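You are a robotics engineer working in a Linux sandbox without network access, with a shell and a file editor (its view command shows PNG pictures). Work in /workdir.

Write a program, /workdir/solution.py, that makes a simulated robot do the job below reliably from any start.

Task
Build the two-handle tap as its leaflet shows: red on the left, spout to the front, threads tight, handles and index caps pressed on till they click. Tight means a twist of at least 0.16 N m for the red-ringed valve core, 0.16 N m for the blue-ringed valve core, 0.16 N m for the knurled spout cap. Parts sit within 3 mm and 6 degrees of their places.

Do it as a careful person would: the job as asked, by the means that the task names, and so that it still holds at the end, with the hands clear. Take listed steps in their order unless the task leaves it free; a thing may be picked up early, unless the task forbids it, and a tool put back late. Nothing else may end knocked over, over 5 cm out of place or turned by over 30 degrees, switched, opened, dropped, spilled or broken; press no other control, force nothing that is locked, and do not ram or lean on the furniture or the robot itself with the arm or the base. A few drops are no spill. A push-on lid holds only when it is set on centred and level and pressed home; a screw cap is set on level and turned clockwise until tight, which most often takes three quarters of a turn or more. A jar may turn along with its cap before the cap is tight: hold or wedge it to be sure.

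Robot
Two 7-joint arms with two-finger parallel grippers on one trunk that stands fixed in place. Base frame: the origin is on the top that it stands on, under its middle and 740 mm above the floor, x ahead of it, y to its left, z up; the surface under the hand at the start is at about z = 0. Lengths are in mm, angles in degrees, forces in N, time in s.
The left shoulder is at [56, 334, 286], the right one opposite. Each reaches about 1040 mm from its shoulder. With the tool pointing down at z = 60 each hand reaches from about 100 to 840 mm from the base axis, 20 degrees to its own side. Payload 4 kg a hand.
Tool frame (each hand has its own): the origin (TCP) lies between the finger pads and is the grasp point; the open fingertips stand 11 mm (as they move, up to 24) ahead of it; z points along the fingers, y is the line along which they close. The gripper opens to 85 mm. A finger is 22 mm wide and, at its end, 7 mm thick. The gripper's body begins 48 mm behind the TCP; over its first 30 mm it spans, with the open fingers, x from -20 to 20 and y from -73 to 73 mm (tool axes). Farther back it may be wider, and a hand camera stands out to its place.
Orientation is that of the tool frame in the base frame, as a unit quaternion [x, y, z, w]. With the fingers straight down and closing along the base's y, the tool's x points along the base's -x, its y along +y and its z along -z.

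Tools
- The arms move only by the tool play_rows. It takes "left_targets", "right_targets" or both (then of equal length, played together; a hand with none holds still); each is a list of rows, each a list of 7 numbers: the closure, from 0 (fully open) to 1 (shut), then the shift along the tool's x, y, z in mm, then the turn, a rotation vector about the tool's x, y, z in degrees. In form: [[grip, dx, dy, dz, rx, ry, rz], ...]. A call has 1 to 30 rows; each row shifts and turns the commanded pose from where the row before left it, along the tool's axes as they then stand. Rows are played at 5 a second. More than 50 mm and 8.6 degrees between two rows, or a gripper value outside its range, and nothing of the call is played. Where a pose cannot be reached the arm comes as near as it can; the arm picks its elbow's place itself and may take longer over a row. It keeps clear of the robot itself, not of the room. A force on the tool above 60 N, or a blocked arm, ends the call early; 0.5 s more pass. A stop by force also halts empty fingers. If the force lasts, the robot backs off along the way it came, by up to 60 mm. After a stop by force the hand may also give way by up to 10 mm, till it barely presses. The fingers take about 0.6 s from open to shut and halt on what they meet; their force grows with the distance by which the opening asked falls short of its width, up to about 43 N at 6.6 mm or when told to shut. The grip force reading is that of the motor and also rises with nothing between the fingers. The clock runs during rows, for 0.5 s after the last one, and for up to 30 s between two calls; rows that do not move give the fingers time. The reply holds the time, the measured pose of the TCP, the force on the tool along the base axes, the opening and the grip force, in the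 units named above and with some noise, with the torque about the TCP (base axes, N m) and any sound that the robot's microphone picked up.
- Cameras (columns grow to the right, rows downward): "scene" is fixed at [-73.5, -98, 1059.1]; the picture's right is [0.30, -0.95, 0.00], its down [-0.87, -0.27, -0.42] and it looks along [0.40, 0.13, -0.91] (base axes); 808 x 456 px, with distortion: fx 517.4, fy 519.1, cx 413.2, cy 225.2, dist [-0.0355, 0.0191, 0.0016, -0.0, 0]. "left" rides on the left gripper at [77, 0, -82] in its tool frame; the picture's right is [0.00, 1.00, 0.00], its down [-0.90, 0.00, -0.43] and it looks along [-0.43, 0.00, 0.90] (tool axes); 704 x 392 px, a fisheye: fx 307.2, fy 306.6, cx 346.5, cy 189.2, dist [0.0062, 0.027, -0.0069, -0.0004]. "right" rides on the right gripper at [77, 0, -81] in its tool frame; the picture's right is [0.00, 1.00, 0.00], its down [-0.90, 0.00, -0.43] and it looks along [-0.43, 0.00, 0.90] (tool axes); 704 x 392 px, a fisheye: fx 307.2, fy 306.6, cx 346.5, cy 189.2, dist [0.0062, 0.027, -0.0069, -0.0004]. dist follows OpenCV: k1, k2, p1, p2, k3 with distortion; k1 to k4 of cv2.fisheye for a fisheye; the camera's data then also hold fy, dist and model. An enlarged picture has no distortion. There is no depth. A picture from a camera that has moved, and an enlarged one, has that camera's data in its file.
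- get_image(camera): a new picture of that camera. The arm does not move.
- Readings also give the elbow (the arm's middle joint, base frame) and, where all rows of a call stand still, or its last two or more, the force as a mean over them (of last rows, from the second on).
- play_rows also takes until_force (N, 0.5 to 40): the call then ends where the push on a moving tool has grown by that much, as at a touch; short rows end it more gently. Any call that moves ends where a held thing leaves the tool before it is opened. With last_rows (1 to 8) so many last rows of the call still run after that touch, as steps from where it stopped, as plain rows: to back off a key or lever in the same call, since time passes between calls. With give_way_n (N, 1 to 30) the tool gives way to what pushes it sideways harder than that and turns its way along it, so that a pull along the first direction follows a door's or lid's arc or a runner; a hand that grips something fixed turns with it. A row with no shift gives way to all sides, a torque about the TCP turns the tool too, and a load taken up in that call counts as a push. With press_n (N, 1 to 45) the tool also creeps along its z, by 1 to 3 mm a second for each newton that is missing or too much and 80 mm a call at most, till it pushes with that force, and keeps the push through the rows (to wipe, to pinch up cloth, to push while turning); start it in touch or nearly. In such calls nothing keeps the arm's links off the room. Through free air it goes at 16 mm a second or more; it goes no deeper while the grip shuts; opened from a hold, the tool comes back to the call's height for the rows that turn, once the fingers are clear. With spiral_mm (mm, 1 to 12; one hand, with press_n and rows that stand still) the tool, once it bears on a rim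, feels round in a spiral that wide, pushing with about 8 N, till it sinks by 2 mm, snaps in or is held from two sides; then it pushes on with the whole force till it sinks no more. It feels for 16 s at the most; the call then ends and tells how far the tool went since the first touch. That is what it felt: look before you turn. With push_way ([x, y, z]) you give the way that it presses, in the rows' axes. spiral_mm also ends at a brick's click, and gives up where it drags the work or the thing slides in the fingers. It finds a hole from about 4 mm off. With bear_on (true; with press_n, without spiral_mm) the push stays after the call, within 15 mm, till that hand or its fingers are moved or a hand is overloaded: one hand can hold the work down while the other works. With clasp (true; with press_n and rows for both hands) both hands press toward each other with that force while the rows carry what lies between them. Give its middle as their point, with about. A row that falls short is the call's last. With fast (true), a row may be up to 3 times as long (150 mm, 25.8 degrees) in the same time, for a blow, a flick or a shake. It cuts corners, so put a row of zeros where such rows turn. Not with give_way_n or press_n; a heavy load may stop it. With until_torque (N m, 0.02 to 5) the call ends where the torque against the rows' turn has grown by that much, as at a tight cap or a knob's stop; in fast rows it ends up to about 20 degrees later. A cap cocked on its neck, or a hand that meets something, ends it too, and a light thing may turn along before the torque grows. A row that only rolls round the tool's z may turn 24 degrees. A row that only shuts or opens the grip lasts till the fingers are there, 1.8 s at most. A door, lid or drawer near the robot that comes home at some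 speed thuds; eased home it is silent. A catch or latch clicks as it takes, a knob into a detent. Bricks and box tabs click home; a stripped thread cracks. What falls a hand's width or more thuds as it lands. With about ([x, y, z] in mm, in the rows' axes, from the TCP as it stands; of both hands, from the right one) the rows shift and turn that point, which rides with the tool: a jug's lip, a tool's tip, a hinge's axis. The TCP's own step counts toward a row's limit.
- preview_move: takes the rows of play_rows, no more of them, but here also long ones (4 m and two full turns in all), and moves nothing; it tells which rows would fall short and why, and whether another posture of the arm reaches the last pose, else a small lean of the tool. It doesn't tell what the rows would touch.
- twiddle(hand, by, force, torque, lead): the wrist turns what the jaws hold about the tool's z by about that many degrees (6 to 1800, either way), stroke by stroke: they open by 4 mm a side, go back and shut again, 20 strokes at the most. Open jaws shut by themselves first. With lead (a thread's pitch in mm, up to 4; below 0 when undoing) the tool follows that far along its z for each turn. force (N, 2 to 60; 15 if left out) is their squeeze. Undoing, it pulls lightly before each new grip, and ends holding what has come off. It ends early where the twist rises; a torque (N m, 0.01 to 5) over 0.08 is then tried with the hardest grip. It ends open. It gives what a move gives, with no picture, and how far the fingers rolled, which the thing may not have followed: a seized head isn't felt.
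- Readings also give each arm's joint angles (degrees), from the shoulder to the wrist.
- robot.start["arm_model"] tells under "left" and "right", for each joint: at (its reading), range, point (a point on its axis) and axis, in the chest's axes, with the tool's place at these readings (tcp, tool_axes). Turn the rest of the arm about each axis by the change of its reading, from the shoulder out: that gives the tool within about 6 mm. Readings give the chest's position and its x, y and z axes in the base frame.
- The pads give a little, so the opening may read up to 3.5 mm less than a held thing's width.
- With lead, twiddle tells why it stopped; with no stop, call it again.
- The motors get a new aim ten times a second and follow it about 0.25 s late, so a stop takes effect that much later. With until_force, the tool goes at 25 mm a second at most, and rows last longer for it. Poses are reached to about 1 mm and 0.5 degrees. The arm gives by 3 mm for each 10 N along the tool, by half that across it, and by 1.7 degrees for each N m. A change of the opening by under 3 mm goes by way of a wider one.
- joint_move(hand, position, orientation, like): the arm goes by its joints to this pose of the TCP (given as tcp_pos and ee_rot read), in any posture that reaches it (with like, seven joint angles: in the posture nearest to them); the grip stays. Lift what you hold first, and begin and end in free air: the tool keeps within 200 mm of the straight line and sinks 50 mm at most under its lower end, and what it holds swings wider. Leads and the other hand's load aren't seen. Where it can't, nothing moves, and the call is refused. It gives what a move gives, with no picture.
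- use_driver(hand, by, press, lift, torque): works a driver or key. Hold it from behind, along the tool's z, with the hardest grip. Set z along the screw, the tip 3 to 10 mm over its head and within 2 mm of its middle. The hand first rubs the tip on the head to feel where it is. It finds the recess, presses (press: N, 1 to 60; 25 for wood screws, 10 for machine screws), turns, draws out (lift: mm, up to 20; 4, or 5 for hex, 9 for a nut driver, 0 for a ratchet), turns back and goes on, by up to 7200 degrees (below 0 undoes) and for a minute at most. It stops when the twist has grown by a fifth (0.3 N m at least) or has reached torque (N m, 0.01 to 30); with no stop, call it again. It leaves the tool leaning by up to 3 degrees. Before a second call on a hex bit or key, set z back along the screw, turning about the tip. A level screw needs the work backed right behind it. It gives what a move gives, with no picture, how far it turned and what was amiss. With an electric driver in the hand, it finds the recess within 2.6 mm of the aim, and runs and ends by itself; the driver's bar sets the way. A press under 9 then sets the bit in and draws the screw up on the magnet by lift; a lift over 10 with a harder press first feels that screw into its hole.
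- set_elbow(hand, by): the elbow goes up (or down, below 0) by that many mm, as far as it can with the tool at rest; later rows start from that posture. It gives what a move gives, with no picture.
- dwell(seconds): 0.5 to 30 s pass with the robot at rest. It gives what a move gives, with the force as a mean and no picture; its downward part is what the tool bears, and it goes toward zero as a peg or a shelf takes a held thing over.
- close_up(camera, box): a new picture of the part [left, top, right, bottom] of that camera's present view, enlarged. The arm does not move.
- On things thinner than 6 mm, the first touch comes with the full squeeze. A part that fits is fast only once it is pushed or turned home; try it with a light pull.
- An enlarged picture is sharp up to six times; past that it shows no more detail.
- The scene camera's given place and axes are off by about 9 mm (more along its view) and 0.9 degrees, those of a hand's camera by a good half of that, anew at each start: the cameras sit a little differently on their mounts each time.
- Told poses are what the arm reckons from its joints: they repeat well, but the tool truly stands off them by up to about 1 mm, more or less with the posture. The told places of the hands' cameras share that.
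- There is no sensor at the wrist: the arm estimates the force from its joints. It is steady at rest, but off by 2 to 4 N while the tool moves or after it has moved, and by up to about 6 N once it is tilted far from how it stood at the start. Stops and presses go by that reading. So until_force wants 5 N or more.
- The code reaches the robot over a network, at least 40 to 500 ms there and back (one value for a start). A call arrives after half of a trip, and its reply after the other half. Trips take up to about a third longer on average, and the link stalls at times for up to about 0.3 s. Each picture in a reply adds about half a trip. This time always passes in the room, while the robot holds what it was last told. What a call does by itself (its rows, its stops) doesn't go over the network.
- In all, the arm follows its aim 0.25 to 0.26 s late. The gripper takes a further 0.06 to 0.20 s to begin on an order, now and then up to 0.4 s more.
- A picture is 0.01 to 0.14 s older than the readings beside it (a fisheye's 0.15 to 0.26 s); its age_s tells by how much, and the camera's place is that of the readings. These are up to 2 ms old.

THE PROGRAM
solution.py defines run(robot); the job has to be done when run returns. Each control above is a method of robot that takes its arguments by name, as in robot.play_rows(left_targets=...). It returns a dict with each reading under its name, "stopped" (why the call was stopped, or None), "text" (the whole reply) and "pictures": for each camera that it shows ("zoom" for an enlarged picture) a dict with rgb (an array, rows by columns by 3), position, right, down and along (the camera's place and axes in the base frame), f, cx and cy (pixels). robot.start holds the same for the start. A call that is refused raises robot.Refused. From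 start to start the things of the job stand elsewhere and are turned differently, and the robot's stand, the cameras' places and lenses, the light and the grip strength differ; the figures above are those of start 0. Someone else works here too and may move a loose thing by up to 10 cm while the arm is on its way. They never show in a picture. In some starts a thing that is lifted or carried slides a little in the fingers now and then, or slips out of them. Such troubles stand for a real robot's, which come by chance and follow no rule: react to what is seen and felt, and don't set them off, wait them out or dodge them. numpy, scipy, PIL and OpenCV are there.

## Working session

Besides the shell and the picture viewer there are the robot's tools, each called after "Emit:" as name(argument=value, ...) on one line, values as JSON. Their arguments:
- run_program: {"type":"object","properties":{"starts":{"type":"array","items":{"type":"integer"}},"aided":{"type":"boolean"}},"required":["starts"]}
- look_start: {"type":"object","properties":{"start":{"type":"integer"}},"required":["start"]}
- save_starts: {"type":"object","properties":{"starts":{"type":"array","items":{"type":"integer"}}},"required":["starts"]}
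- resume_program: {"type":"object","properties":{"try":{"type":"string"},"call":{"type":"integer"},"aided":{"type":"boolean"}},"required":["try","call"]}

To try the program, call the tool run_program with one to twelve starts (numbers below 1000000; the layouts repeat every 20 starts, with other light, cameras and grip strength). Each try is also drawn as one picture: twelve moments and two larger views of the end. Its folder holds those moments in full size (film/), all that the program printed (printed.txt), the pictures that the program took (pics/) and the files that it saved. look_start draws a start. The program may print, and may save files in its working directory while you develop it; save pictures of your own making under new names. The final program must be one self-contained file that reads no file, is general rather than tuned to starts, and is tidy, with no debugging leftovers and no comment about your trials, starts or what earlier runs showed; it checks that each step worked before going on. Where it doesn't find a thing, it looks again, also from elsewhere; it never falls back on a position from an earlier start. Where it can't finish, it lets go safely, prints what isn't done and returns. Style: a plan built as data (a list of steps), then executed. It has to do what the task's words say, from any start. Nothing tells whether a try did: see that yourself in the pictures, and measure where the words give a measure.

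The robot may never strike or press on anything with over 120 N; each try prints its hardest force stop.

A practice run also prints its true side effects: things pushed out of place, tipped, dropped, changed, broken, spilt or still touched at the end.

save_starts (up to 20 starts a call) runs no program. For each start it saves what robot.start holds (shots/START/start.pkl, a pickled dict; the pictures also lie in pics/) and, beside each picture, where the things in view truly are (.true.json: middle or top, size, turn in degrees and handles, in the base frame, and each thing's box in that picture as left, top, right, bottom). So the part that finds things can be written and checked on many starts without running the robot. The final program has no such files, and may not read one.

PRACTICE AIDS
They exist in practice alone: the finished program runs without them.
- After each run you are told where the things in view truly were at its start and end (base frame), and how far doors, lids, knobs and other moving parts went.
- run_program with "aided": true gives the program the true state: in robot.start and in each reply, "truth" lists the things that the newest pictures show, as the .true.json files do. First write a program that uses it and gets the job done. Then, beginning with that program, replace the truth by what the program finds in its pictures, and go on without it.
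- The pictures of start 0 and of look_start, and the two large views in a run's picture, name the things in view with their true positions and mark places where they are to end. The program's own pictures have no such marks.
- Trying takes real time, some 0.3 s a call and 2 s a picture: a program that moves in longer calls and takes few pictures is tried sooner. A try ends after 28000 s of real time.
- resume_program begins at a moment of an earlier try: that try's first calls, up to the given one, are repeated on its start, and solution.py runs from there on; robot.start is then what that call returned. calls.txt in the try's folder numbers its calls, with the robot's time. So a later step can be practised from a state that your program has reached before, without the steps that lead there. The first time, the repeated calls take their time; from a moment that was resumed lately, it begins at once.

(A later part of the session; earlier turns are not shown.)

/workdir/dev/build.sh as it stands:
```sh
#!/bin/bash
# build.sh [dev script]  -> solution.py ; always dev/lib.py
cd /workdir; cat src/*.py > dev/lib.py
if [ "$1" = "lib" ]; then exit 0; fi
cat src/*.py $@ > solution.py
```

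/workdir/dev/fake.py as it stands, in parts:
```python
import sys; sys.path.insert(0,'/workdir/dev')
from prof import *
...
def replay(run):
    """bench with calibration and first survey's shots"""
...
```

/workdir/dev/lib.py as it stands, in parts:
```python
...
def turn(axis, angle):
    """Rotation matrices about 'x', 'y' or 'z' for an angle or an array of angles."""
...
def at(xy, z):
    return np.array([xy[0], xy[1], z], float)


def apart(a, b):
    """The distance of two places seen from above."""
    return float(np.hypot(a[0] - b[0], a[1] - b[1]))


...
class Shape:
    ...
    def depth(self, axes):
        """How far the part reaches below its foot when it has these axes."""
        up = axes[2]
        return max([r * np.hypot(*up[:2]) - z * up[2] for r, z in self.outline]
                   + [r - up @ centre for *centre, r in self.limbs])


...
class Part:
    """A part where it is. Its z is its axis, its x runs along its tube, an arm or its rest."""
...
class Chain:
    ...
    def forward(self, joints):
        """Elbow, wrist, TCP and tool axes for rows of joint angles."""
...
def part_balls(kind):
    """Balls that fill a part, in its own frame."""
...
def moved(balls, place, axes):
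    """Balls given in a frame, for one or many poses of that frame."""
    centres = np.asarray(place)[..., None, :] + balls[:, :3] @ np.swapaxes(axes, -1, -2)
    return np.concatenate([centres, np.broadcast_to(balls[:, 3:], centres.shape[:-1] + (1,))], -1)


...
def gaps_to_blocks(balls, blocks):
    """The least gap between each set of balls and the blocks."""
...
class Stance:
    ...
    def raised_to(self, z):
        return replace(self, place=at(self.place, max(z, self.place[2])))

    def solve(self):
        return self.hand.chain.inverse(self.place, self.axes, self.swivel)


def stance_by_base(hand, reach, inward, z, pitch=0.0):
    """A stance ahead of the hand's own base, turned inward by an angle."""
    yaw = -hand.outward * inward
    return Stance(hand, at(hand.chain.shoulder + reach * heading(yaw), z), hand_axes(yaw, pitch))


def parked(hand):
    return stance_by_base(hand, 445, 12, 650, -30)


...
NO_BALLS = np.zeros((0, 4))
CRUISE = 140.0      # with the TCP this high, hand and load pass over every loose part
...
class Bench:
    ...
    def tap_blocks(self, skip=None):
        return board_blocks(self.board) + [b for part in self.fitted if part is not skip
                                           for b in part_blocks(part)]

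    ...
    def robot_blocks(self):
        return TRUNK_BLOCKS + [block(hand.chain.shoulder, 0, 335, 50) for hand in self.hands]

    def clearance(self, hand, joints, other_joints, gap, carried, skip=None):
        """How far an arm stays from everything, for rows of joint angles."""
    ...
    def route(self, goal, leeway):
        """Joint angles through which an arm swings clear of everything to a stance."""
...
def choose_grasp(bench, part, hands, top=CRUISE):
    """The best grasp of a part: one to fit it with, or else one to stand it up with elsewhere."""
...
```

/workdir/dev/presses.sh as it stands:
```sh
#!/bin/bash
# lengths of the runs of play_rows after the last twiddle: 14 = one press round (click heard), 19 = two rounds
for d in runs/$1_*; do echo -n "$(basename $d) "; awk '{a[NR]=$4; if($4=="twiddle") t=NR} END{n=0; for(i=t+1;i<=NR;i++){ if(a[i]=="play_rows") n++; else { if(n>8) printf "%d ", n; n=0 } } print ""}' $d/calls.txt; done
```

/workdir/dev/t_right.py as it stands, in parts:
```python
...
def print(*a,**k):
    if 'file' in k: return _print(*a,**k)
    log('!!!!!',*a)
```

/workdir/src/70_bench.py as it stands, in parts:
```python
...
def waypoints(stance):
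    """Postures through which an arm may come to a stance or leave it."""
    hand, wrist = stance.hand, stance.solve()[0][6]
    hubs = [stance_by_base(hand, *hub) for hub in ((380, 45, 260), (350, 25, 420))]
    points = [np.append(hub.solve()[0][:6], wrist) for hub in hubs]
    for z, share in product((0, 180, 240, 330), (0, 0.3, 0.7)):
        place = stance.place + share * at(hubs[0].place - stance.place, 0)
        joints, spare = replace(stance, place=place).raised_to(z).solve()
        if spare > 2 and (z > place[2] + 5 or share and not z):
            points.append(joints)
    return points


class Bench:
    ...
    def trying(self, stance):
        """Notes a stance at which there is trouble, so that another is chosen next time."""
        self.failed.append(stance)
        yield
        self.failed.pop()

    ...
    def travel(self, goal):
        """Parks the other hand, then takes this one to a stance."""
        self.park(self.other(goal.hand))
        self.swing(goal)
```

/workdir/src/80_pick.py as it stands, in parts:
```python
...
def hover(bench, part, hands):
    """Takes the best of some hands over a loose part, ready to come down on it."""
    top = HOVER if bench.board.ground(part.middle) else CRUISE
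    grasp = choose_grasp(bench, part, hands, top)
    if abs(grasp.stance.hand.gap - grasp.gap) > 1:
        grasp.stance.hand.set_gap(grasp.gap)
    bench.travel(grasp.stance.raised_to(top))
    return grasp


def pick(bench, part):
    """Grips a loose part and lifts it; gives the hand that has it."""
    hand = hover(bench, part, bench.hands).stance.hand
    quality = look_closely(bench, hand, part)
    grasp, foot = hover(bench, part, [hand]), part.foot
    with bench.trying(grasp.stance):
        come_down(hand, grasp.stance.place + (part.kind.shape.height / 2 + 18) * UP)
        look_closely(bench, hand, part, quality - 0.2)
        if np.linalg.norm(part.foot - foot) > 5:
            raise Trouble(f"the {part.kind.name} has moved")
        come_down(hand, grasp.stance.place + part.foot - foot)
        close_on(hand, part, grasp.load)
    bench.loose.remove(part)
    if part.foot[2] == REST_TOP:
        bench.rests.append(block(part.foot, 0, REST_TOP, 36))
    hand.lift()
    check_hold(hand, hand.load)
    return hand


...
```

```bash
cd /workdir
cat > dev/ev_route.py <<'E'
import sys,time; sys.path.insert(0,'/workdir/dev')
from fake import *
import lib
from multiprocessing import Pool
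run=sys.argv[1];kind=globals()[sys.argv[2]];tilt=float(sys.argv[3])
b,shots,s=replay(run)
def one(xy):
    for h in b.hands:
        st=parked(h);h.joints=st.solve()[0];h.place=st.place;h.axes=st.axes;h.trail=[];h.opening=85;h.swivel=0
    ax=turn('z',30)@turn('y',tilt);p=Part(kind,at(xy,kind.shape.depth(ax)),ax);b.loose=[p];b.failed=[]
    if gaps_to_blocks(moved(part_balls(kind),p.foot,p.axes),b.robot_blocks()+b.tap_blocks())<0: return '#'
    for k in range(3):
        try: g=choose_grasp(b,p,b.hands)
        except Trouble: return 'x'
        g.stance.hand.opening=g.gap
        try: b.route(g.stance.raised_to(CRUISE),0);return '.12'[k]
        except Trouble: b.failed.append(g.stance)
    return 'W'
print(vars(b.room) if len(sys.argv)>4 else '')
ys=np.arange(520,-521,-65)
with Pool(2) as P:
    for x in (150,90,30,-30,-90): print('%4d'%x,' '.join(P.map(one,[(x,y) for y in ys])),flush=True)
E
cd dev; export OMP_NUM_THREADS=1 OPENBLAS_NUM_THREADS=1; time python ev_route.py 035_start1011 RED_INDEX 0 v | cut -c1-400; python - <<'E'
from fake import *
b,shots,s=replay('035_start1011');h=b.hands[0]
for a in ((200,25,480),(200,25,400),(150,25,450),(170,25,520),(200,25,700,-50),(120,25,480)):
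    st=stance_by_base(h,*a);q,sp=st.solve();e,w,t,_=h.chain.forward(q);print(a,q.round(),round(float(sp)),'elbow r',round(apart(e,h.chain.shoulder)),'room',b.clearance(h,q[None],parked(b.hands[1]).solve()[0],85,NO_BALLS).round())
E
```

```text
{'low': array([-102., -492.]), 'high': array([694., 496.]), 'leaflet': array([ 458., -122.,    0.]), 'leaflet_yaw': 1}
 150 x . . . . . . . . . . . . . . . .
  90 x . x # . . . . . . . . . # . . .
  30 x W x # 1 . . . # . . . 1 # . . .
 -30 x W 2 . . . . . # . . . . . . . .
 -90 x W 2 W W . 2 . x . 1 . W W . . .
(200, 25, 480) [ 25. -14.   0.  86.  -0. 108.   0.] 9 elbow r 100 room [30.]
(200, 25, 400) [ 25. -16.   0. 102.  -0.  93.   0.] 24 elbow r 114 room [30.]
(150, 25, 450) [ 25. -21.   0.  96.   0. 105.   0.] 12 elbow r 154 room [30.]
(170, 25, 520) [ 25. -15.   0.  79.  -0. 116.   0.] 1 elbow r 112 room [30.]
(200, 25, 700, -50) [-155.  -25.    0.   67.    0. -173. -180.] -56 elbow r 176 room [0.]
(120, 25, 480) [ 25. -24.   0.  92.   0. 112.   0.] 5 elbow r 171 room [30.]
real	2m16.717s
user	4m5.599s
sys	0m0.161s
```

```bash
cd /workdir; python - <<'E'
p='src/70_bench.py';s=open(p).read()
old=s[s.index('    hand, wrist = stance.hand, stance.solve()[0][6]'):s.index('    for z, share in product((0, 180')]
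new='''    hand, (base, *_, wrist) = stance.hand, stance.solve()[0]
    hubs = [stance_by_base(hand, *hub) for hub in ((380, 45, 260), (350, 25, 420))]
    points = [np.append(hub.solve()[0][:6], wrist) for hub in hubs]
    tucked_in = stance_by_base(hand, 160, 0, 440).solve()[0]
    points += [np.array([base, *tucked_in[1:6], roll]) for roll in (wrist, 0)]
'''
open(p,'w').write(s.replace(old,new))
p='src/80_pick.py';s=open(p).read()
old='''    bench.travel(grasp.stance.raised_to(top))
    return grasp
'''
new='''    with bench.trying(grasp.stance):
        bench.travel(grasp.stance.raised_to(top))
    return grasp
'''
assert old in s
open(p,'w').write(s.replace(old,new))
E
dev/build.sh lib; cd dev; export OMP_NUM_THREADS=1 OPENBLAS_NUM_THREADS=1; python ev_route.py 035_start1011 RED_INDEX 0; sed -n '/^class Room/,$p' ../src/40_find.py
```

```text
 150 x . . . . . . . . . . . . . . . .
  90 x . x # . . . . . . . . . # . . .
  30 x W x # . . . . # . . . . # . . .
 -30 x . 1 . . . . . # . . . . . . . .
 -90 x . 1 W W . 1 . x . . . W W . . .
class Room:
    """The table's corners (walls stand at its back and left) and the leaflet's lower edge."""
    low: np.ndarray
    high: np.ndarray
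    leaflet: np.ndarray
    leaflet_yaw: float

    def gaps(self, balls):
        """The least gap between each set of balls and the walls or the leaning leaflet."""
        local = (balls[..., :3] - self.leaflet) @ turn("z", self.leaflet_yaw)
        sheet = np.maximum(0.485 * local[..., 2] - 0.874 * local[..., 0],
                           np.maximum(abs(local[..., 1]) - 211, local[..., 2] - 267))
        walls = (self.high - balls[..., :2]).min(axis=-1)
        return (np.minimum(sheet - 3, walls - 2) - balls[..., 3]).min(axis=-1)

    def holds(self, place):
        """Whether a place is over the table, and not behind the leaflet."""
        return (place[:2] > self.low).all() and self.gaps(np.array([[*place, 0]])) > -5


def spot_room(views):
    """Measures the table and the leaflet in enlarged views that together cover the table."""
    table = TableMap((-250, -800), (950, 800), 2.0)
    wood = paper = seen = 0
    for view in views:
        masks = tints(view)
        wood = np.maximum(wood, table.flatten(view, masks["wood"], 0))
        paper = paper + table.flatten(view, masks["pale"], 2)
        seen = seen + table.flatten(view, np.ones_like(masks["wood"]), 2)
    paper = paper / np.maximum(seen, 1)
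    patches, _ = ndimage.label(ndimage.binary_opening(wood > 0.5, np.ones((7, 7))))
    top = patches == 1 + np.bincount(patches.ravel(), minlength=2)[1:].argmax()
    xs, ys = table.x[top.sum(axis=1) > 40], table.y[top.sum(axis=0) > 60]
    if not len(xs) or not len(ys):
        raise Trouble("the table was not found")
    offsets = np.stack(np.meshgrid(np.arange(-100, 101, 2.0), np.arange(-230, 231, 2.0),
                                   indexing="ij"), -1)
    best = (-np.inf, None, 0)
    for yaw in range(-20, 21):
        depth, side = np.moveaxis(offsets @ turn("z", yaw)[:2, :2], -1, 0)
        sheet = (depth >= 0) & (depth < 8) & (abs(side) < 210)
        border = (depth > -8) & (depth < 8) & (abs(side) < 222) & ~sheet
        score = (cv2.filter2D(paper - wood, -1, np.float32(sheet) - np.float32(border))
                 * (table.x[:, None] > 200) * (table.x[:, None] < xs[-1] - 100))
        if score.max() > best[0]:
            best = (score.max(), table.xy.reshape(-1, 2)[score.argmax()], yaw)
    return Room(np.array([xs[0], ys[0]]), np.array([xs[-1], ys[-1]]), at(best[1], 0), best[2])
```

```bash
cd /workdir; dev/build.sh; cp -r src old/src_v6; cp solution.py old/solution_run036.py; python -c "import solution; print(len(solution.PLAN))"; awk 'length>100' solution.py | wc -l; grep -c -E "pickle|truth" solution.py
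```

```text
16
0
0
```

Emit:
run_program(starts=[420,421,422,423,424,425,426,427,428,429])

```text
start 420: the program ran to its end; ended at 1144 s after 390 calls; force stops 0; side effects: none; picture: runs/036_start420/film.png
truly, at the start (base frame, mm): valve seat middle [195.0, 223.0, 7.0], turned 28.0 degrees; chrome shroud middle [295.0, 173.0, 22.0], turned -102.0 degrees; valve seat middle [397.0, -365.0, 7.0], turned 7.0 degrees; chrome shroud middle [340.0, -359.0, 22.0], turned -21.0 degrees; slide ring middle [445.0, 195.0, 10.0], turned -85.0 degrees; swivel spout middle [441.0, -204.0, 40.0], turned 2.0 degrees; red-ringed valve core middle [284.0, 275.0, 23.0], turned -145.0 degrees; red-ringed cross handle middle [477.0, 278.0, 12.0], turned -92.0 degrees; red index cap middle [179.0, 286.0, 8.0], turned -51.0 degrees; blue-ringed valve core middle [268.0, -101.0, 23.0], turned -110.0 degrees; blue-ringed cross handle middle [367.0, -263.0, 12.0], turned -96.0 degrees; blue index cap middle [246.0, -360.0, 8.0], turned -115.0 degrees; knurled spout cap middle [349.0, 245.0, 10.0], turned -82.0 degrees; ring rest middle [445.0, 195.0, 4.0], turned -85.0 degrees; two-handle tap leaflet middle [598.0, 2.0, 133.0], turned -89.0 degrees
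truly, at the end (base frame, mm): valve seat middle [355.0, 73.0, 51.0], turned 8.0 degrees; chrome shroud middle [355.0, 72.0, 66.0], turned -90.0 degrees; valve seat middle [355.0, -72.0, 51.0], turned 47.0 degrees; chrome shroud middle [355.0, -72.0, 66.0], turned 49.0 degrees; slide ring middle [355.0, 0.0, 55.0], turned -131.0 degrees; swivel spout middle [295.0, 0.0, 95.0], turned -90.0 degrees; red-ringed valve core middle [355.0, 72.0, 81.0], turned -156.0 degrees; red-ringed cross handle middle [355.0, 72.0, 102.0], turned -180.0 degrees; red index cap middle [355.0, 72.0, 117.0], turned -58.0 degrees; blue-ringed valve core middle [355.0, -72.0, 81.0], turned -96.0 degrees; blue-ringed cross handle middle [355.0, -72.0, 102.0], turned -90.0 degrees; blue index cap middle [355.0, -72.0, 118.0], turned -100.0 degrees; knurled spout cap middle [355.0, 0.0, 115.0], turned -112.0 degrees
Trouble while trying to screw in the blue core: the blue-ringed valve core is not rightly between the fingers
The tap is built.

start 421: the program ran to its end; ended at 1044 s after 367 calls; force stops 0; side effects: none; picture: runs/036_start421/film.png
truly, at the start (base frame, mm): valve seat middle [220.0, -28.0, 7.0], turned 11.0 degrees; chrome shroud middle [374.0, 386.0, 22.0], turned 176.0 degrees; valve seat middle [247.0, 22.0, 7.0], turned -112.0 degrees; chrome shroud middle [275.0, -169.0, 22.0], turned 129.0 degrees; slide ring middle [346.0, 231.0, 10.0], turned -91.0 degrees; swivel spout middle [469.0, -127.0, 40.0], turned -9.0 degrees; red-ringed valve core middle [302.0, 167.0, 23.0], turned -63.0 degrees; red-ringed cross handle middle [246.0, 241.0, 12.0], turned -113.0 degrees; red index cap middle [218.0, 331.0, 8.0], turned -117.0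 degrees; blue-ringed valve core middle [116.0, -253.0, 23.0], turned 6.0 degrees; blue-ringed cross handle middle [320.0, -269.0, 12.0], turned 89.0 degrees; blue index cap middle [402.0, -303.0, 8.0], turned -114.0 degrees; knurled spout cap middle [452.0, 288.0, 10.0], turned 7.0 degrees; ring rest middle [346.0, 231.0, 4.0], turned -91.0 degrees; two-handle tap leaflet middle [618.0, 41.0, 133.0], turned -90.0 degrees
truly, at the end (base frame, mm): valve seat middle [355.0, -71.0, 51.0], turned -27.0 degrees; chrome shroud middle [355.0, -72.0, 66.0], turned 109.0 degrees; valve seat middle [355.0, 72.0, 51.0], turned -126.0 degrees; chrome shroud middle [355.0, 73.0, 66.0], turned 144.0 degrees; slide ring middle [355.0, 0.0, 55.0], turned -150.0 degrees; swivel spout middle [295.0, 0.0, 95.0], turned -90.0 degrees; red-ringed valve core middle [355.0, 72.0, 81.0], turned -63.0 degrees; red-ringed cross handle middle [355.0, 72.0, 102.0], turned -180.0 degrees; red index cap middle [355.0, 72.0, 117.0], turned -155.0 degrees; blue-ringed valve core middle [355.0, -72.0, 81.0], turned 55.0 degrees; blue-ringed cross handle middle [355.0, -72.0, 102.0], turned 90.0 degrees; blue index cap middle [355.0, -72.0, 117.0], turned -69.0 degrees; knurled spout cap middle [355.0, 0.0, 115.0], turned -31.0 degrees
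The tap is built.

start 422: the program ran to its end; ended at 1147 s after 373 calls; force stops 0; side effects: none; picture: runs/036_start422/film.png
truly, at the start (base frame, mm): valve seat middle [331.0, 74.0, 7.0], turned 149.0 degrees; chrome shroud middle [92.0, 18.0, 22.0], turned -95.0 degrees; valve seat middle [234.0, -92.0, 7.0], turned 31.0 degrees; chrome shroud middle [209.0, -205.0, 22.0], turned 122.0 degrees; slide ring middle [424.0, 87.0, 10.0], turned -88.0 degrees; swivel spout middle [453.0, -385.0, 40.0], turned 1.0 degrees; red-ringed valve core middle [227.0, 15.0, 23.0], turned 155.0 degrees; red-ringed cross handle middle [410.0, 249.0, 12.0], turned -8.0 degrees; red index cap middle [224.0, 132.0, 8.0], turned 144.0 degrees; blue-ringed valve core middle [157.0, -30.0, 23.0], turned -156.0 degrees; blue-ringed cross handle middle [294.0, -364.0, 12.0], turned 111.0 degrees; blue index cap middle [198.0, -360.0, 8.0], turned -75.0 degrees; knurled spout cap middle [512.0, 171.0, 10.0], turned -125.0 degrees; two-handle tap leaflet middle [625.0, -130.0, 133.0], turned -92.0 degrees; ring rest middle [424.0, 87.0, 4.0], turned -88.0 degrees
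truly, at the end (base frame, mm): valve seat middle [354.0, -28.0, 51.0], turned 124.0 degrees; chrome shroud middle [355.0, -172.0, 66.0], turned -24.0 degrees; valve seat middle [355.0, -172.0, 51.0], turned 58.0 degrees; chrome shroud middle [355.0, -28.0, 66.0], turned 150.0 degrees; slide ring middle [355.0, -100.0, 55.0], turned -88.0 degrees; swivel spout middle [295.0, -100.0, 95.0], turned -90.0 degrees; red-ringed valve core middle [355.0, -28.0, 81.0], turned 163.0 degrees; red-ringed cross handle middle [355.0, -28.0, 102.0], turned 0.0 degrees; red index cap middle [355.0, -28.0, 117.0], turned 144.0 degrees; blue-ringed valve core middle [355.0, -172.0, 81.0], turned -132.0 degrees; blue-ringed cross handle middle [355.0, -172.0, 102.0], turned 180.0 degrees; blue index cap middle [355.0, -172.0, 117.0], turned -44.0 degrees; knurled spout cap middle [355.0, -100.0, 115.0], turned -154.0 degrees
The tap is built.

start 423: the program ran to its end; ended at 1059 s after 370 calls; force stops 0; side effects: none; picture: runs/036_start423/film.png
truly, at the start (base frame, mm): valve seat middle [276.0, 136.0, 7.0], turned 125.0 degrees; chrome shroud middle [361.0, 258.0, 22.0], turned 109.0 degrees; valve seat middle [129.0, -120.0, 7.0], turned 146.0 degrees; chrome shroud middle [351.0, 34.0, 22.0], turned 85.0 degrees; slide ring middle [258.0, 213.0, 10.0], turned -94.0 degrees; swivel spout middle [364.0, -303.0, 40.0], turned 11.0 degrees; red-ringed valve core middle [161.0, 91.0, 23.0], turned 6.0 degrees; red-ringed cross handle middle [155.0, 221.0, 12.0], turned -59.0 degrees; red index cap middle [305.0, 335.0, 8.0], turned 85.0 degrees; blue-ringed valve core middle [474.0, -320.0, 23.0], turned 56.0 degrees; blue-ringed cross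 handle middle [221.0, -303.0, 12.0], turned 23.0 degrees; blue index cap middle [287.0, -435.0, 8.0], turned 79.0 degrees; knurled spout cap middle [444.0, 267.0, 10.0], turned -133.0 degrees; ring rest middle [258.0, 213.0, 4.0], turned -94.0 degrees; two-handle tap leaflet middle [524.0, -50.0, 133.0], turned -90.0 degrees
truly, at the end (base frame, mm): valve seat middle [255.0, 22.0, 51.0], turned 121.0 degrees; chrome shroud middle [255.0, -121.0, 66.0], turned 62.0 degrees; valve seat middle [255.0, -122.0, 51.0], turned 166.0 degrees; chrome shroud middle [255.0, 22.0, 66.0], turned 68.0 degrees; slide ring middle [255.0, -50.0, 55.0], turned -100.0 degrees; swivel spout middle [195.0, -50.0, 95.0], turned -90.0 degrees; red-ringed valve core middle [255.0, 22.0, 81.0], turned 23.0 degrees; red-ringed cross handle middle [255.0, 22.0, 102.0], turned -90.0 degrees; red index cap middle [255.0, 22.0, 118.0], turned 70.0 degrees; blue-ringed valve core middle [255.0, -122.0, 81.0], turned 109.0 degrees; blue-ringed cross handle middle [255.0, -122.0, 102.0], turned 90.0 degrees; blue index cap middle [255.0, -122.0, 117.0], turned 154.0 degrees; knurled spout cap middle [255.0, -50.0, 115.0], turned 167.0 degrees
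The tap is built.

start 424: the program ran to its end; ended at 1347 s after 436 calls; force stops 0; side effects: none; picture: runs/036_start424/film.png
truly, at the start (base frame, mm): valve seat middle [220.0, 392.0, 7.0], turned -70.0 degrees; chrome shroud middle [161.0, -98.0, 22.0], turned -110.0 degrees; valve seat middle [211.0, -187.0, 7.0], turned -144.0 degrees; chrome shroud middle [541.0, -313.0, 22.0], turned 151.0 degrees; slide ring middle [398.0, 195.0, 10.0], turned -99.0 degrees; swivel spout middle [415.0, -302.0, 40.0], turned 1.0 degrees; red-ringed valve core middle [26.0, 222.0, 23.0], turned 105.0 degrees; red-ringed cross handle middle [321.0, 171.0, 12.0], turned -91.0 degrees; red index cap middle [317.0, 351.0, 8.0], turned 90.0 degrees; blue-ringed valve core middle [73.0, -240.0, 23.0], turned -58.0 degrees; blue-ringed cross handle middle [307.0, -305.0, 12.0], turned -34.0 degrees; blue index cap middle [174.0, -409.0, 8.0], turned -69.0 degrees; knurled spout cap middle [388.0, 270.0, 10.0], turned 12.0 degrees; ring rest middle [398.0, 195.0, 4.0], turned -99.0 degrees; two-handle tap leaflet middle [565.0, -36.0, 133.0], turned -89.0 degrees
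truly, at the end (base frame, mm): valve seat middle [305.0, -122.0, 51.0], turned -125.0 degrees; chrome shroud middle [305.0, 22.0, 66.0], turned -95.0 degrees; valve seat middle [305.0, 22.0, 51.0], turned -124.0 degrees; chrome shroud middle [306.0, -122.0, 66.0], turned -171.0 degrees; slide ring middle [305.0, -50.0, 55.0], turned -109.0 degrees; swivel spout middle [245.0, -50.0, 95.0], turned -90.0 degrees; red-ringed valve core middle [305.0, 22.0, 81.0], turned 120.0 degrees; red-ringed cross handle middle [305.0, 22.0, 102.0], turned -90.0 degrees; red index cap middle [305.0, 22.0, 117.0], turned 35.0 degrees; blue-ringed valve core middle [305.0, -122.0, 81.0], turned -99.0 degrees; blue-ringed cross handle middle [305.0, -122.0, 102.0], turned 0.0 degrees; blue index cap middle [305.0, -122.0, 117.0], turned -39.0 degrees; knurled spout cap middle [305.0, -50.0, 115.0], turned -33.0 degrees
Trouble while trying to put a seat into the left cup: the valve seat is not where it was
The tap is built.

start 425: the program ran to its end; ended at 1173 s after 418 calls; force stops 0; side effects: none; picture: runs/036_start425/film.png
truly, at the start (base frame, mm): valve seat middle [508.0, 336.0, 7.0], turned 144.0 degrees; chrome shroud middle [173.0, 99.0, 22.0], turned 107.0 degrees; valve seat middle [294.0, -136.0, 7.0], turned -137.0 degrees; chrome shroud middle [416.0, 183.0, 22.0], turned 130.0 degrees; slide ring middle [407.0, 296.0, 10.0], turned -111.0 degrees; swivel spout middle [393.0, -256.0, 40.0], turned 3.0 degrees; red-ringed valve core middle [318.0, 285.0, 23.0], turned -11.0 degrees; red-ringed cross handle middle [380.0, 402.0, 12.0], turned -117.0 degrees; red index cap middle [297.0, 398.0, 8.0], turned 95.0 degrees; blue-ringed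 valve core middle [7.0, -200.0, 23.0], turned -150.0 degrees; blue-ringed cross handle middle [219.0, -188.0, 12.0], turned 24.0 degrees; blue index cap middle [173.0, -277.0, 8.0], turned -57.0 degrees; knurled spout cap middle [464.0, 419.0, 10.0], turned 93.0 degrees; two-handle tap leaflet middle [574.0, 50.0, 133.0], turned -90.0 degrees; ring rest middle [407.0, 296.0, 4.0], turned -111.0 degrees
truly, at the end (base frame, mm): valve seat middle [305.0, -22.0, 51.0], turned 24.0 degrees; chrome shroud middle [305.0, -22.0, 66.0], turned 109.0 degrees; valve seat middle [304.0, 123.0, 51.0], turned -124.0 degrees; chrome shroud middle [305.0, 123.0, 66.0], turned 127.0 degrees; slide ring middle [305.0, 50.0, 55.0], turned -135.0 degrees; swivel spout middle [245.0, 50.0, 95.0], turned -90.0 degrees; red-ringed valve core middle [305.0, 122.0, 81.0], turned -37.0 degrees; red-ringed cross handle middle [305.0, 122.0, 102.0], turned -90.0 degrees; red index cap middle [305.0, 122.0, 117.0], turned 36.0 degrees; blue-ringed cross handle middle [305.0, -22.0, 102.0], turned 90.0 degrees; blue index cap middle [305.0, -22.0, 117.0], turned -27.0 degrees; knurled spout cap middle [305.0, 50.0, 115.0], turned 31.0 degrees
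Trouble while trying to screw in the red core: the left hand did not arrive: stopped (left hand): the held thing left the tool; the commanded pose is now the measured one
Trouble while trying to press in the red index cap: the red index cap has shifted between the fingers
The tap is built.

start 426: the program ran to its end; ended at 1053 s after 363 calls; force stops 0; side effects: none; picture: runs/036_start426/film.png
truly, at the start (base frame, mm): valve seat middle [165.0, 252.0, 7.0], turned -171.0 degrees; chrome shroud middle [207.0, -45.0, 22.0], turned 27.0 degrees; valve seat middle [448.0, -52.0, 7.0], turned -49.0 degrees; chrome shroud middle [202.0, -284.0, 22.0], turned 176.0 degrees; slide ring middle [421.0, 139.0, 10.0], turned -56.0 degrees; swivel spout middle [454.0, -207.0, 40.0], turned -3.0 degrees; red-ringed valve core middle [214.0, 88.0, 23.0], turned 106.0 degrees; red-ringed cross handle middle [459.0, 261.0, 12.0], turned -86.0 degrees; red index cap middle [238.0, 202.0, 8.0], turned -128.0 degrees; blue-ringed valve core middle [265.0, -221.0, 23.0], turned -60.0 degrees; blue-ringed cross handle middle [353.0, -261.0, 12.0], turned -90.0 degrees; blue index cap middle [272.0, -340.0, 8.0], turned -84.0 degrees; knurled spout cap middle [568.0, 231.0, 10.0], turned -146.0 degrees; two-handle tap leaflet middle [615.0, -56.0, 133.0], turned -94.0 degrees; ring rest middle [421.0, 139.0, 4.0], turned -56.0 degrees
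truly, at the end (base frame, mm): valve seat middle [355.0, -122.0, 51.0], turned 128.0 degrees; chrome shroud middle [355.0, 22.0, 66.0], turned 49.0 degrees; valve seat middle [355.0, 22.0, 51.0], turned -57.0 degrees; chrome shroud middle [356.0, -122.0, 66.0], turned -148.0 degrees; slide ring middle [355.0, -50.0, 55.0], turned -107.0 degrees; swivel spout middle [295.0, -50.0, 95.0], turned -90.0 degrees; red-ringed valve core middle [355.0, 22.0, 81.0], turned 95.0 degrees; red-ringed cross handle middle [355.0, 22.0, 102.0], turned -90.0 degrees; red index cap middle [355.0, 22.0, 117.0], turned -159.0 degrees; blue-ringed valve core middle [355.0, -122.0, 81.0], turned -51.0 degrees; blue-ringed cross handle middle [355.0, -122.0, 102.0], turned -90.0 degrees; blue index cap middle [355.0, -122.0, 117.0], turned -69.0 degrees; knurled spout cap middle [355.0, -50.0, 115.0], turned 172.0 degrees
The tap is built.

start 427: the program ran to its end; ended at 1594 s after 522 calls; force stops 0; side effects: none; picture: runs/036_start427/film.png
truly, at the start (base frame, mm): valve seat middle [270.0, 110.0, 7.0], turned -59.0 degrees; chrome shroud middle [526.0, 241.0, 22.0], turned -80.0 degrees; valve seat middle [190.0, -47.0, 7.0], turned -119.0 degrees; chrome shroud middle [459.0, -170.0, 22.0], turned -170.0 degrees; slide ring middle [444.0, 54.0, 10.0], turned -110.0 degrees; swivel spout middle [500.0, -382.0, 40.0], turned -18.0 degrees; red-ringed valve core middle [265.0, -139.0, 23.0], turned -92.0 degrees; red-ringed cross handle middle [280.0, 175.0, 12.0], turned 101.0 degrees; red index cap middle [350.0, 121.0, 8.0], turned 60.0 degrees; blue-ringed valve core middle [460.0, -235.0, 23.0], turned -1.0 degrees; blue-ringed cross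 handle middle [377.0, -317.0, 12.0], turned -23.0 degrees; blue index cap middle [327.0, -424.0, 8.0], turned -111.0 degrees; knurled spout cap middle [446.0, 190.0, 10.0], turned -18.0 degrees; ring rest middle [444.0, 54.0, 4.0], turned -110.0 degrees; two-handle tap leaflet middle [619.0, -41.0, 133.0], turned -91.0 degrees
truly, at the end (base frame, mm): valve seat middle [355.0, -28.0, 51.0], turned -58.0 degrees; chrome shroud middle [355.0, -172.0, 66.0], turned -98.0 degrees; valve seat middle [355.0, -173.0, 51.0], turned -90.0 degrees; chrome shroud middle [355.0, -27.0, 66.0], turned 115.0 degrees; slide ring middle [355.0, -100.0, 55.0], turned -105.0 degrees; swivel spout middle [295.0, -100.0, 95.0], turned -90.0 degrees; red-ringed valve core middle [355.0, -28.0, 81.0], turned -76.0 degrees; red-ringed cross handle middle [355.0, -28.0, 102.0], turned 90.0 degrees; red index cap middle [355.0, -28.0, 117.0], turned 47.0 degrees; blue-ringed valve core middle [355.0, -172.0, 81.0], turned -175.0 degrees; blue-ringed cross handle middle [355.0, -172.0, 102.0], turned 0.0 degrees; blue index cap middle [355.0, -172.0, 117.0], turned 168.0 degrees; knurled spout cap middle [355.0, -100.0, 115.0], turned -55.0 degrees
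Trouble while trying to screw in the blue core: the blue-ringed valve core is not rightly between the fingers
Trouble while trying to put on the left shroud: the chrome shroud is not rightly between the fingers
Trouble while trying to press in the blue index cap: the right hand did not arrive: stopped (right hand): the held thing left the tool; the commanded pose is now the measured one
The tap is built.

start 428: the program ran to its end; ended at 1101 s after 383 calls; force stops 0; side effects: none; picture: runs/036_start428/film.png
truly, at the start (base frame, mm): valve seat middle [218.0, 115.0, 7.0], turned 113.0 degrees; chrome shroud middle [454.0, 208.0, 22.0], turned 93.0 degrees; valve seat middle [521.0, -412.0, 7.0], turned 34.0 degrees; chrome shroud middle [217.0, -111.0, 22.0], turned -169.0 degrees; slide ring middle [437.0, 126.0, 10.0], turned -73.0 degrees; swivel spout middle [455.0, -359.0, 40.0], turned 0.0 degrees; red-ringed valve core middle [361.0, 338.0, 23.0], turned -24.0 degrees; red-ringed cross handle middle [352.0, 236.0, 12.0], turned -117.0 degrees; red index cap middle [239.0, 198.0, 8.0], turned -153.0 degrees; blue-ringed valve core middle [308.0, -284.0, 23.0], turned -110.0 degrees; blue-ringed cross handle middle [350.0, -436.0, 12.0], turned -67.0 degrees; blue index cap middle [251.0, -334.0, 8.0], turned -5.0 degrees; knurled spout cap middle [353.0, 90.0, 10.0], turned -79.0 degrees; ring rest middle [437.0, 126.0, 4.0], turned -73.0 degrees; two-handle tap leaflet middle [602.0, -121.0, 133.0], turned -94.0 degrees
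truly, at the end (base frame, mm): valve seat middle [355.0, -28.0, 51.0], turned 108.0 degrees; chrome shroud middle [355.0, -172.0, 66.0], turned 57.0 degrees; valve seat middle [355.0, -172.0, 51.0], turned 69.0 degrees; chrome shroud middle [356.0, -28.0, 66.0], turned -178.0 degrees; slide ring middle [355.0, -100.0, 55.0], turned -104.0 degrees; swivel spout middle [295.0, -100.0, 95.0], turned -90.0 degrees; red-ringed valve core middle [355.0, -28.0, 81.0], turned -75.0 degrees; red-ringed cross handle middle [355.0, -28.0, 102.0], turned -90.0 degrees; red index cap middle [355.0, -28.0, 118.0], turned -176.0 degrees; blue-ringed valve core middle [355.0, -172.0, 81.0], turned -84.0 degrees; blue-ringed cross handle middle [355.0, -172.0, 102.0], turned 0.0 degrees; blue index cap middle [355.0, -172.0, 117.0], turned 9.0 degrees; knurled spout cap middle [355.0, -100.0, 115.0], turned -93.0 degrees
Trouble while trying to put a seat into the left cup: the valve seat is not where it was
The tap is built.

start 429: the program ran to its end; ended at 1128 s after 364 calls; force stops 0; side effects: none; picture: runs/036_start429/film.png
truly, at the start (base frame, mm): valve seat middle [213.0, 51.0, 7.0], turned -112.0 degrees; chrome shroud middle [226.0, -165.0, 22.0], turned -23.0 degrees; valve seat middle [247.0, -229.0, 7.0], turned -34.0 degrees; chrome shroud middle [171.0, -320.0, 22.0], turned 136.0 degrees; slide ring middle [429.0, 76.0, 10.0], turned -83.0 degrees; swivel spout middle [446.0, -387.0, 40.0], turned 0.0 degrees; red-ringed valve core middle [53.0, 200.0, 23.0], turned -134.0 degrees; red-ringed cross handle middle [430.0, 213.0, 12.0], turned -89.0 degrees; red index cap middle [265.0, 216.0, 8.0], turned -149.0 degrees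; blue-ringed valve core middle [259.0, -63.0, 23.0], turned -102.0 degrees; blue-ringed cross handle middle [346.0, -387.0, 12.0], turned -87.0 degrees; blue index cap middle [351.0, -465.0, 8.0], turned -87.0 degrees; knurled spout cap middle [329.0, 277.0, 10.0], turned -94.0 degrees; two-handle tap leaflet middle [596.0, -112.0, 133.0], turned -90.0 degrees; ring rest middle [429.0, 76.0, 4.0], turned -83.0 degrees
truly, at the end (base frame, mm): valve seat middle [355.0, -28.0, 51.0], turned -154.0 degrees; chrome shroud middle [356.0, -28.0, 66.0], turned 2.0 degrees; valve seat middle [355.0, -172.0, 51.0], turned -37.0 degrees; chrome shroud middle [356.0, -172.0, 66.0], turned 160.0 degrees; slide ring middle [355.0, -100.0, 55.0], turned -145.0 degrees; swivel spout middle [295.0, -100.0, 95.0], turned -90.0 degrees; red-ringed valve core middle [355.0, -28.0, 81.0], turned -91.0 degrees; red-ringed cross handle middle [355.0, -28.0, 102.0], turned -90.0 degrees; red index cap middle [355.0, -28.0, 117.0], turned -179.0 degrees; blue-ringed valve core middle [355.0, -172.0, 81.0], turned -94.0 degrees; blue-ringed cross handle middle [355.0, -172.0, 102.0], turned 0.0 degrees; blue index cap middle [355.0, -172.0, 117.0], turned -28.0 degrees; knurled spout cap middle [355.0, -100.0, 115.0], turned -141.0 degrees
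The tap is built.
```

```bash
cd /workdir; dev/presses.sh 036 | tr '\n' '|'; cmp solution.py old/solution_run036.py
```

```text
036_start420 14 14 14 14 |036_start421 14 14 14 13 |036_start422 14 14 14 13 |036_start423 14 14 14 13 |036_start424 14 14 14 14 |036_start425 13 14 14 14 |036_start426 14 14 14 14 |036_start427 14 13 14 14 |036_start428 14 14 14 14 |036_start429 14 13 14 13 |
```

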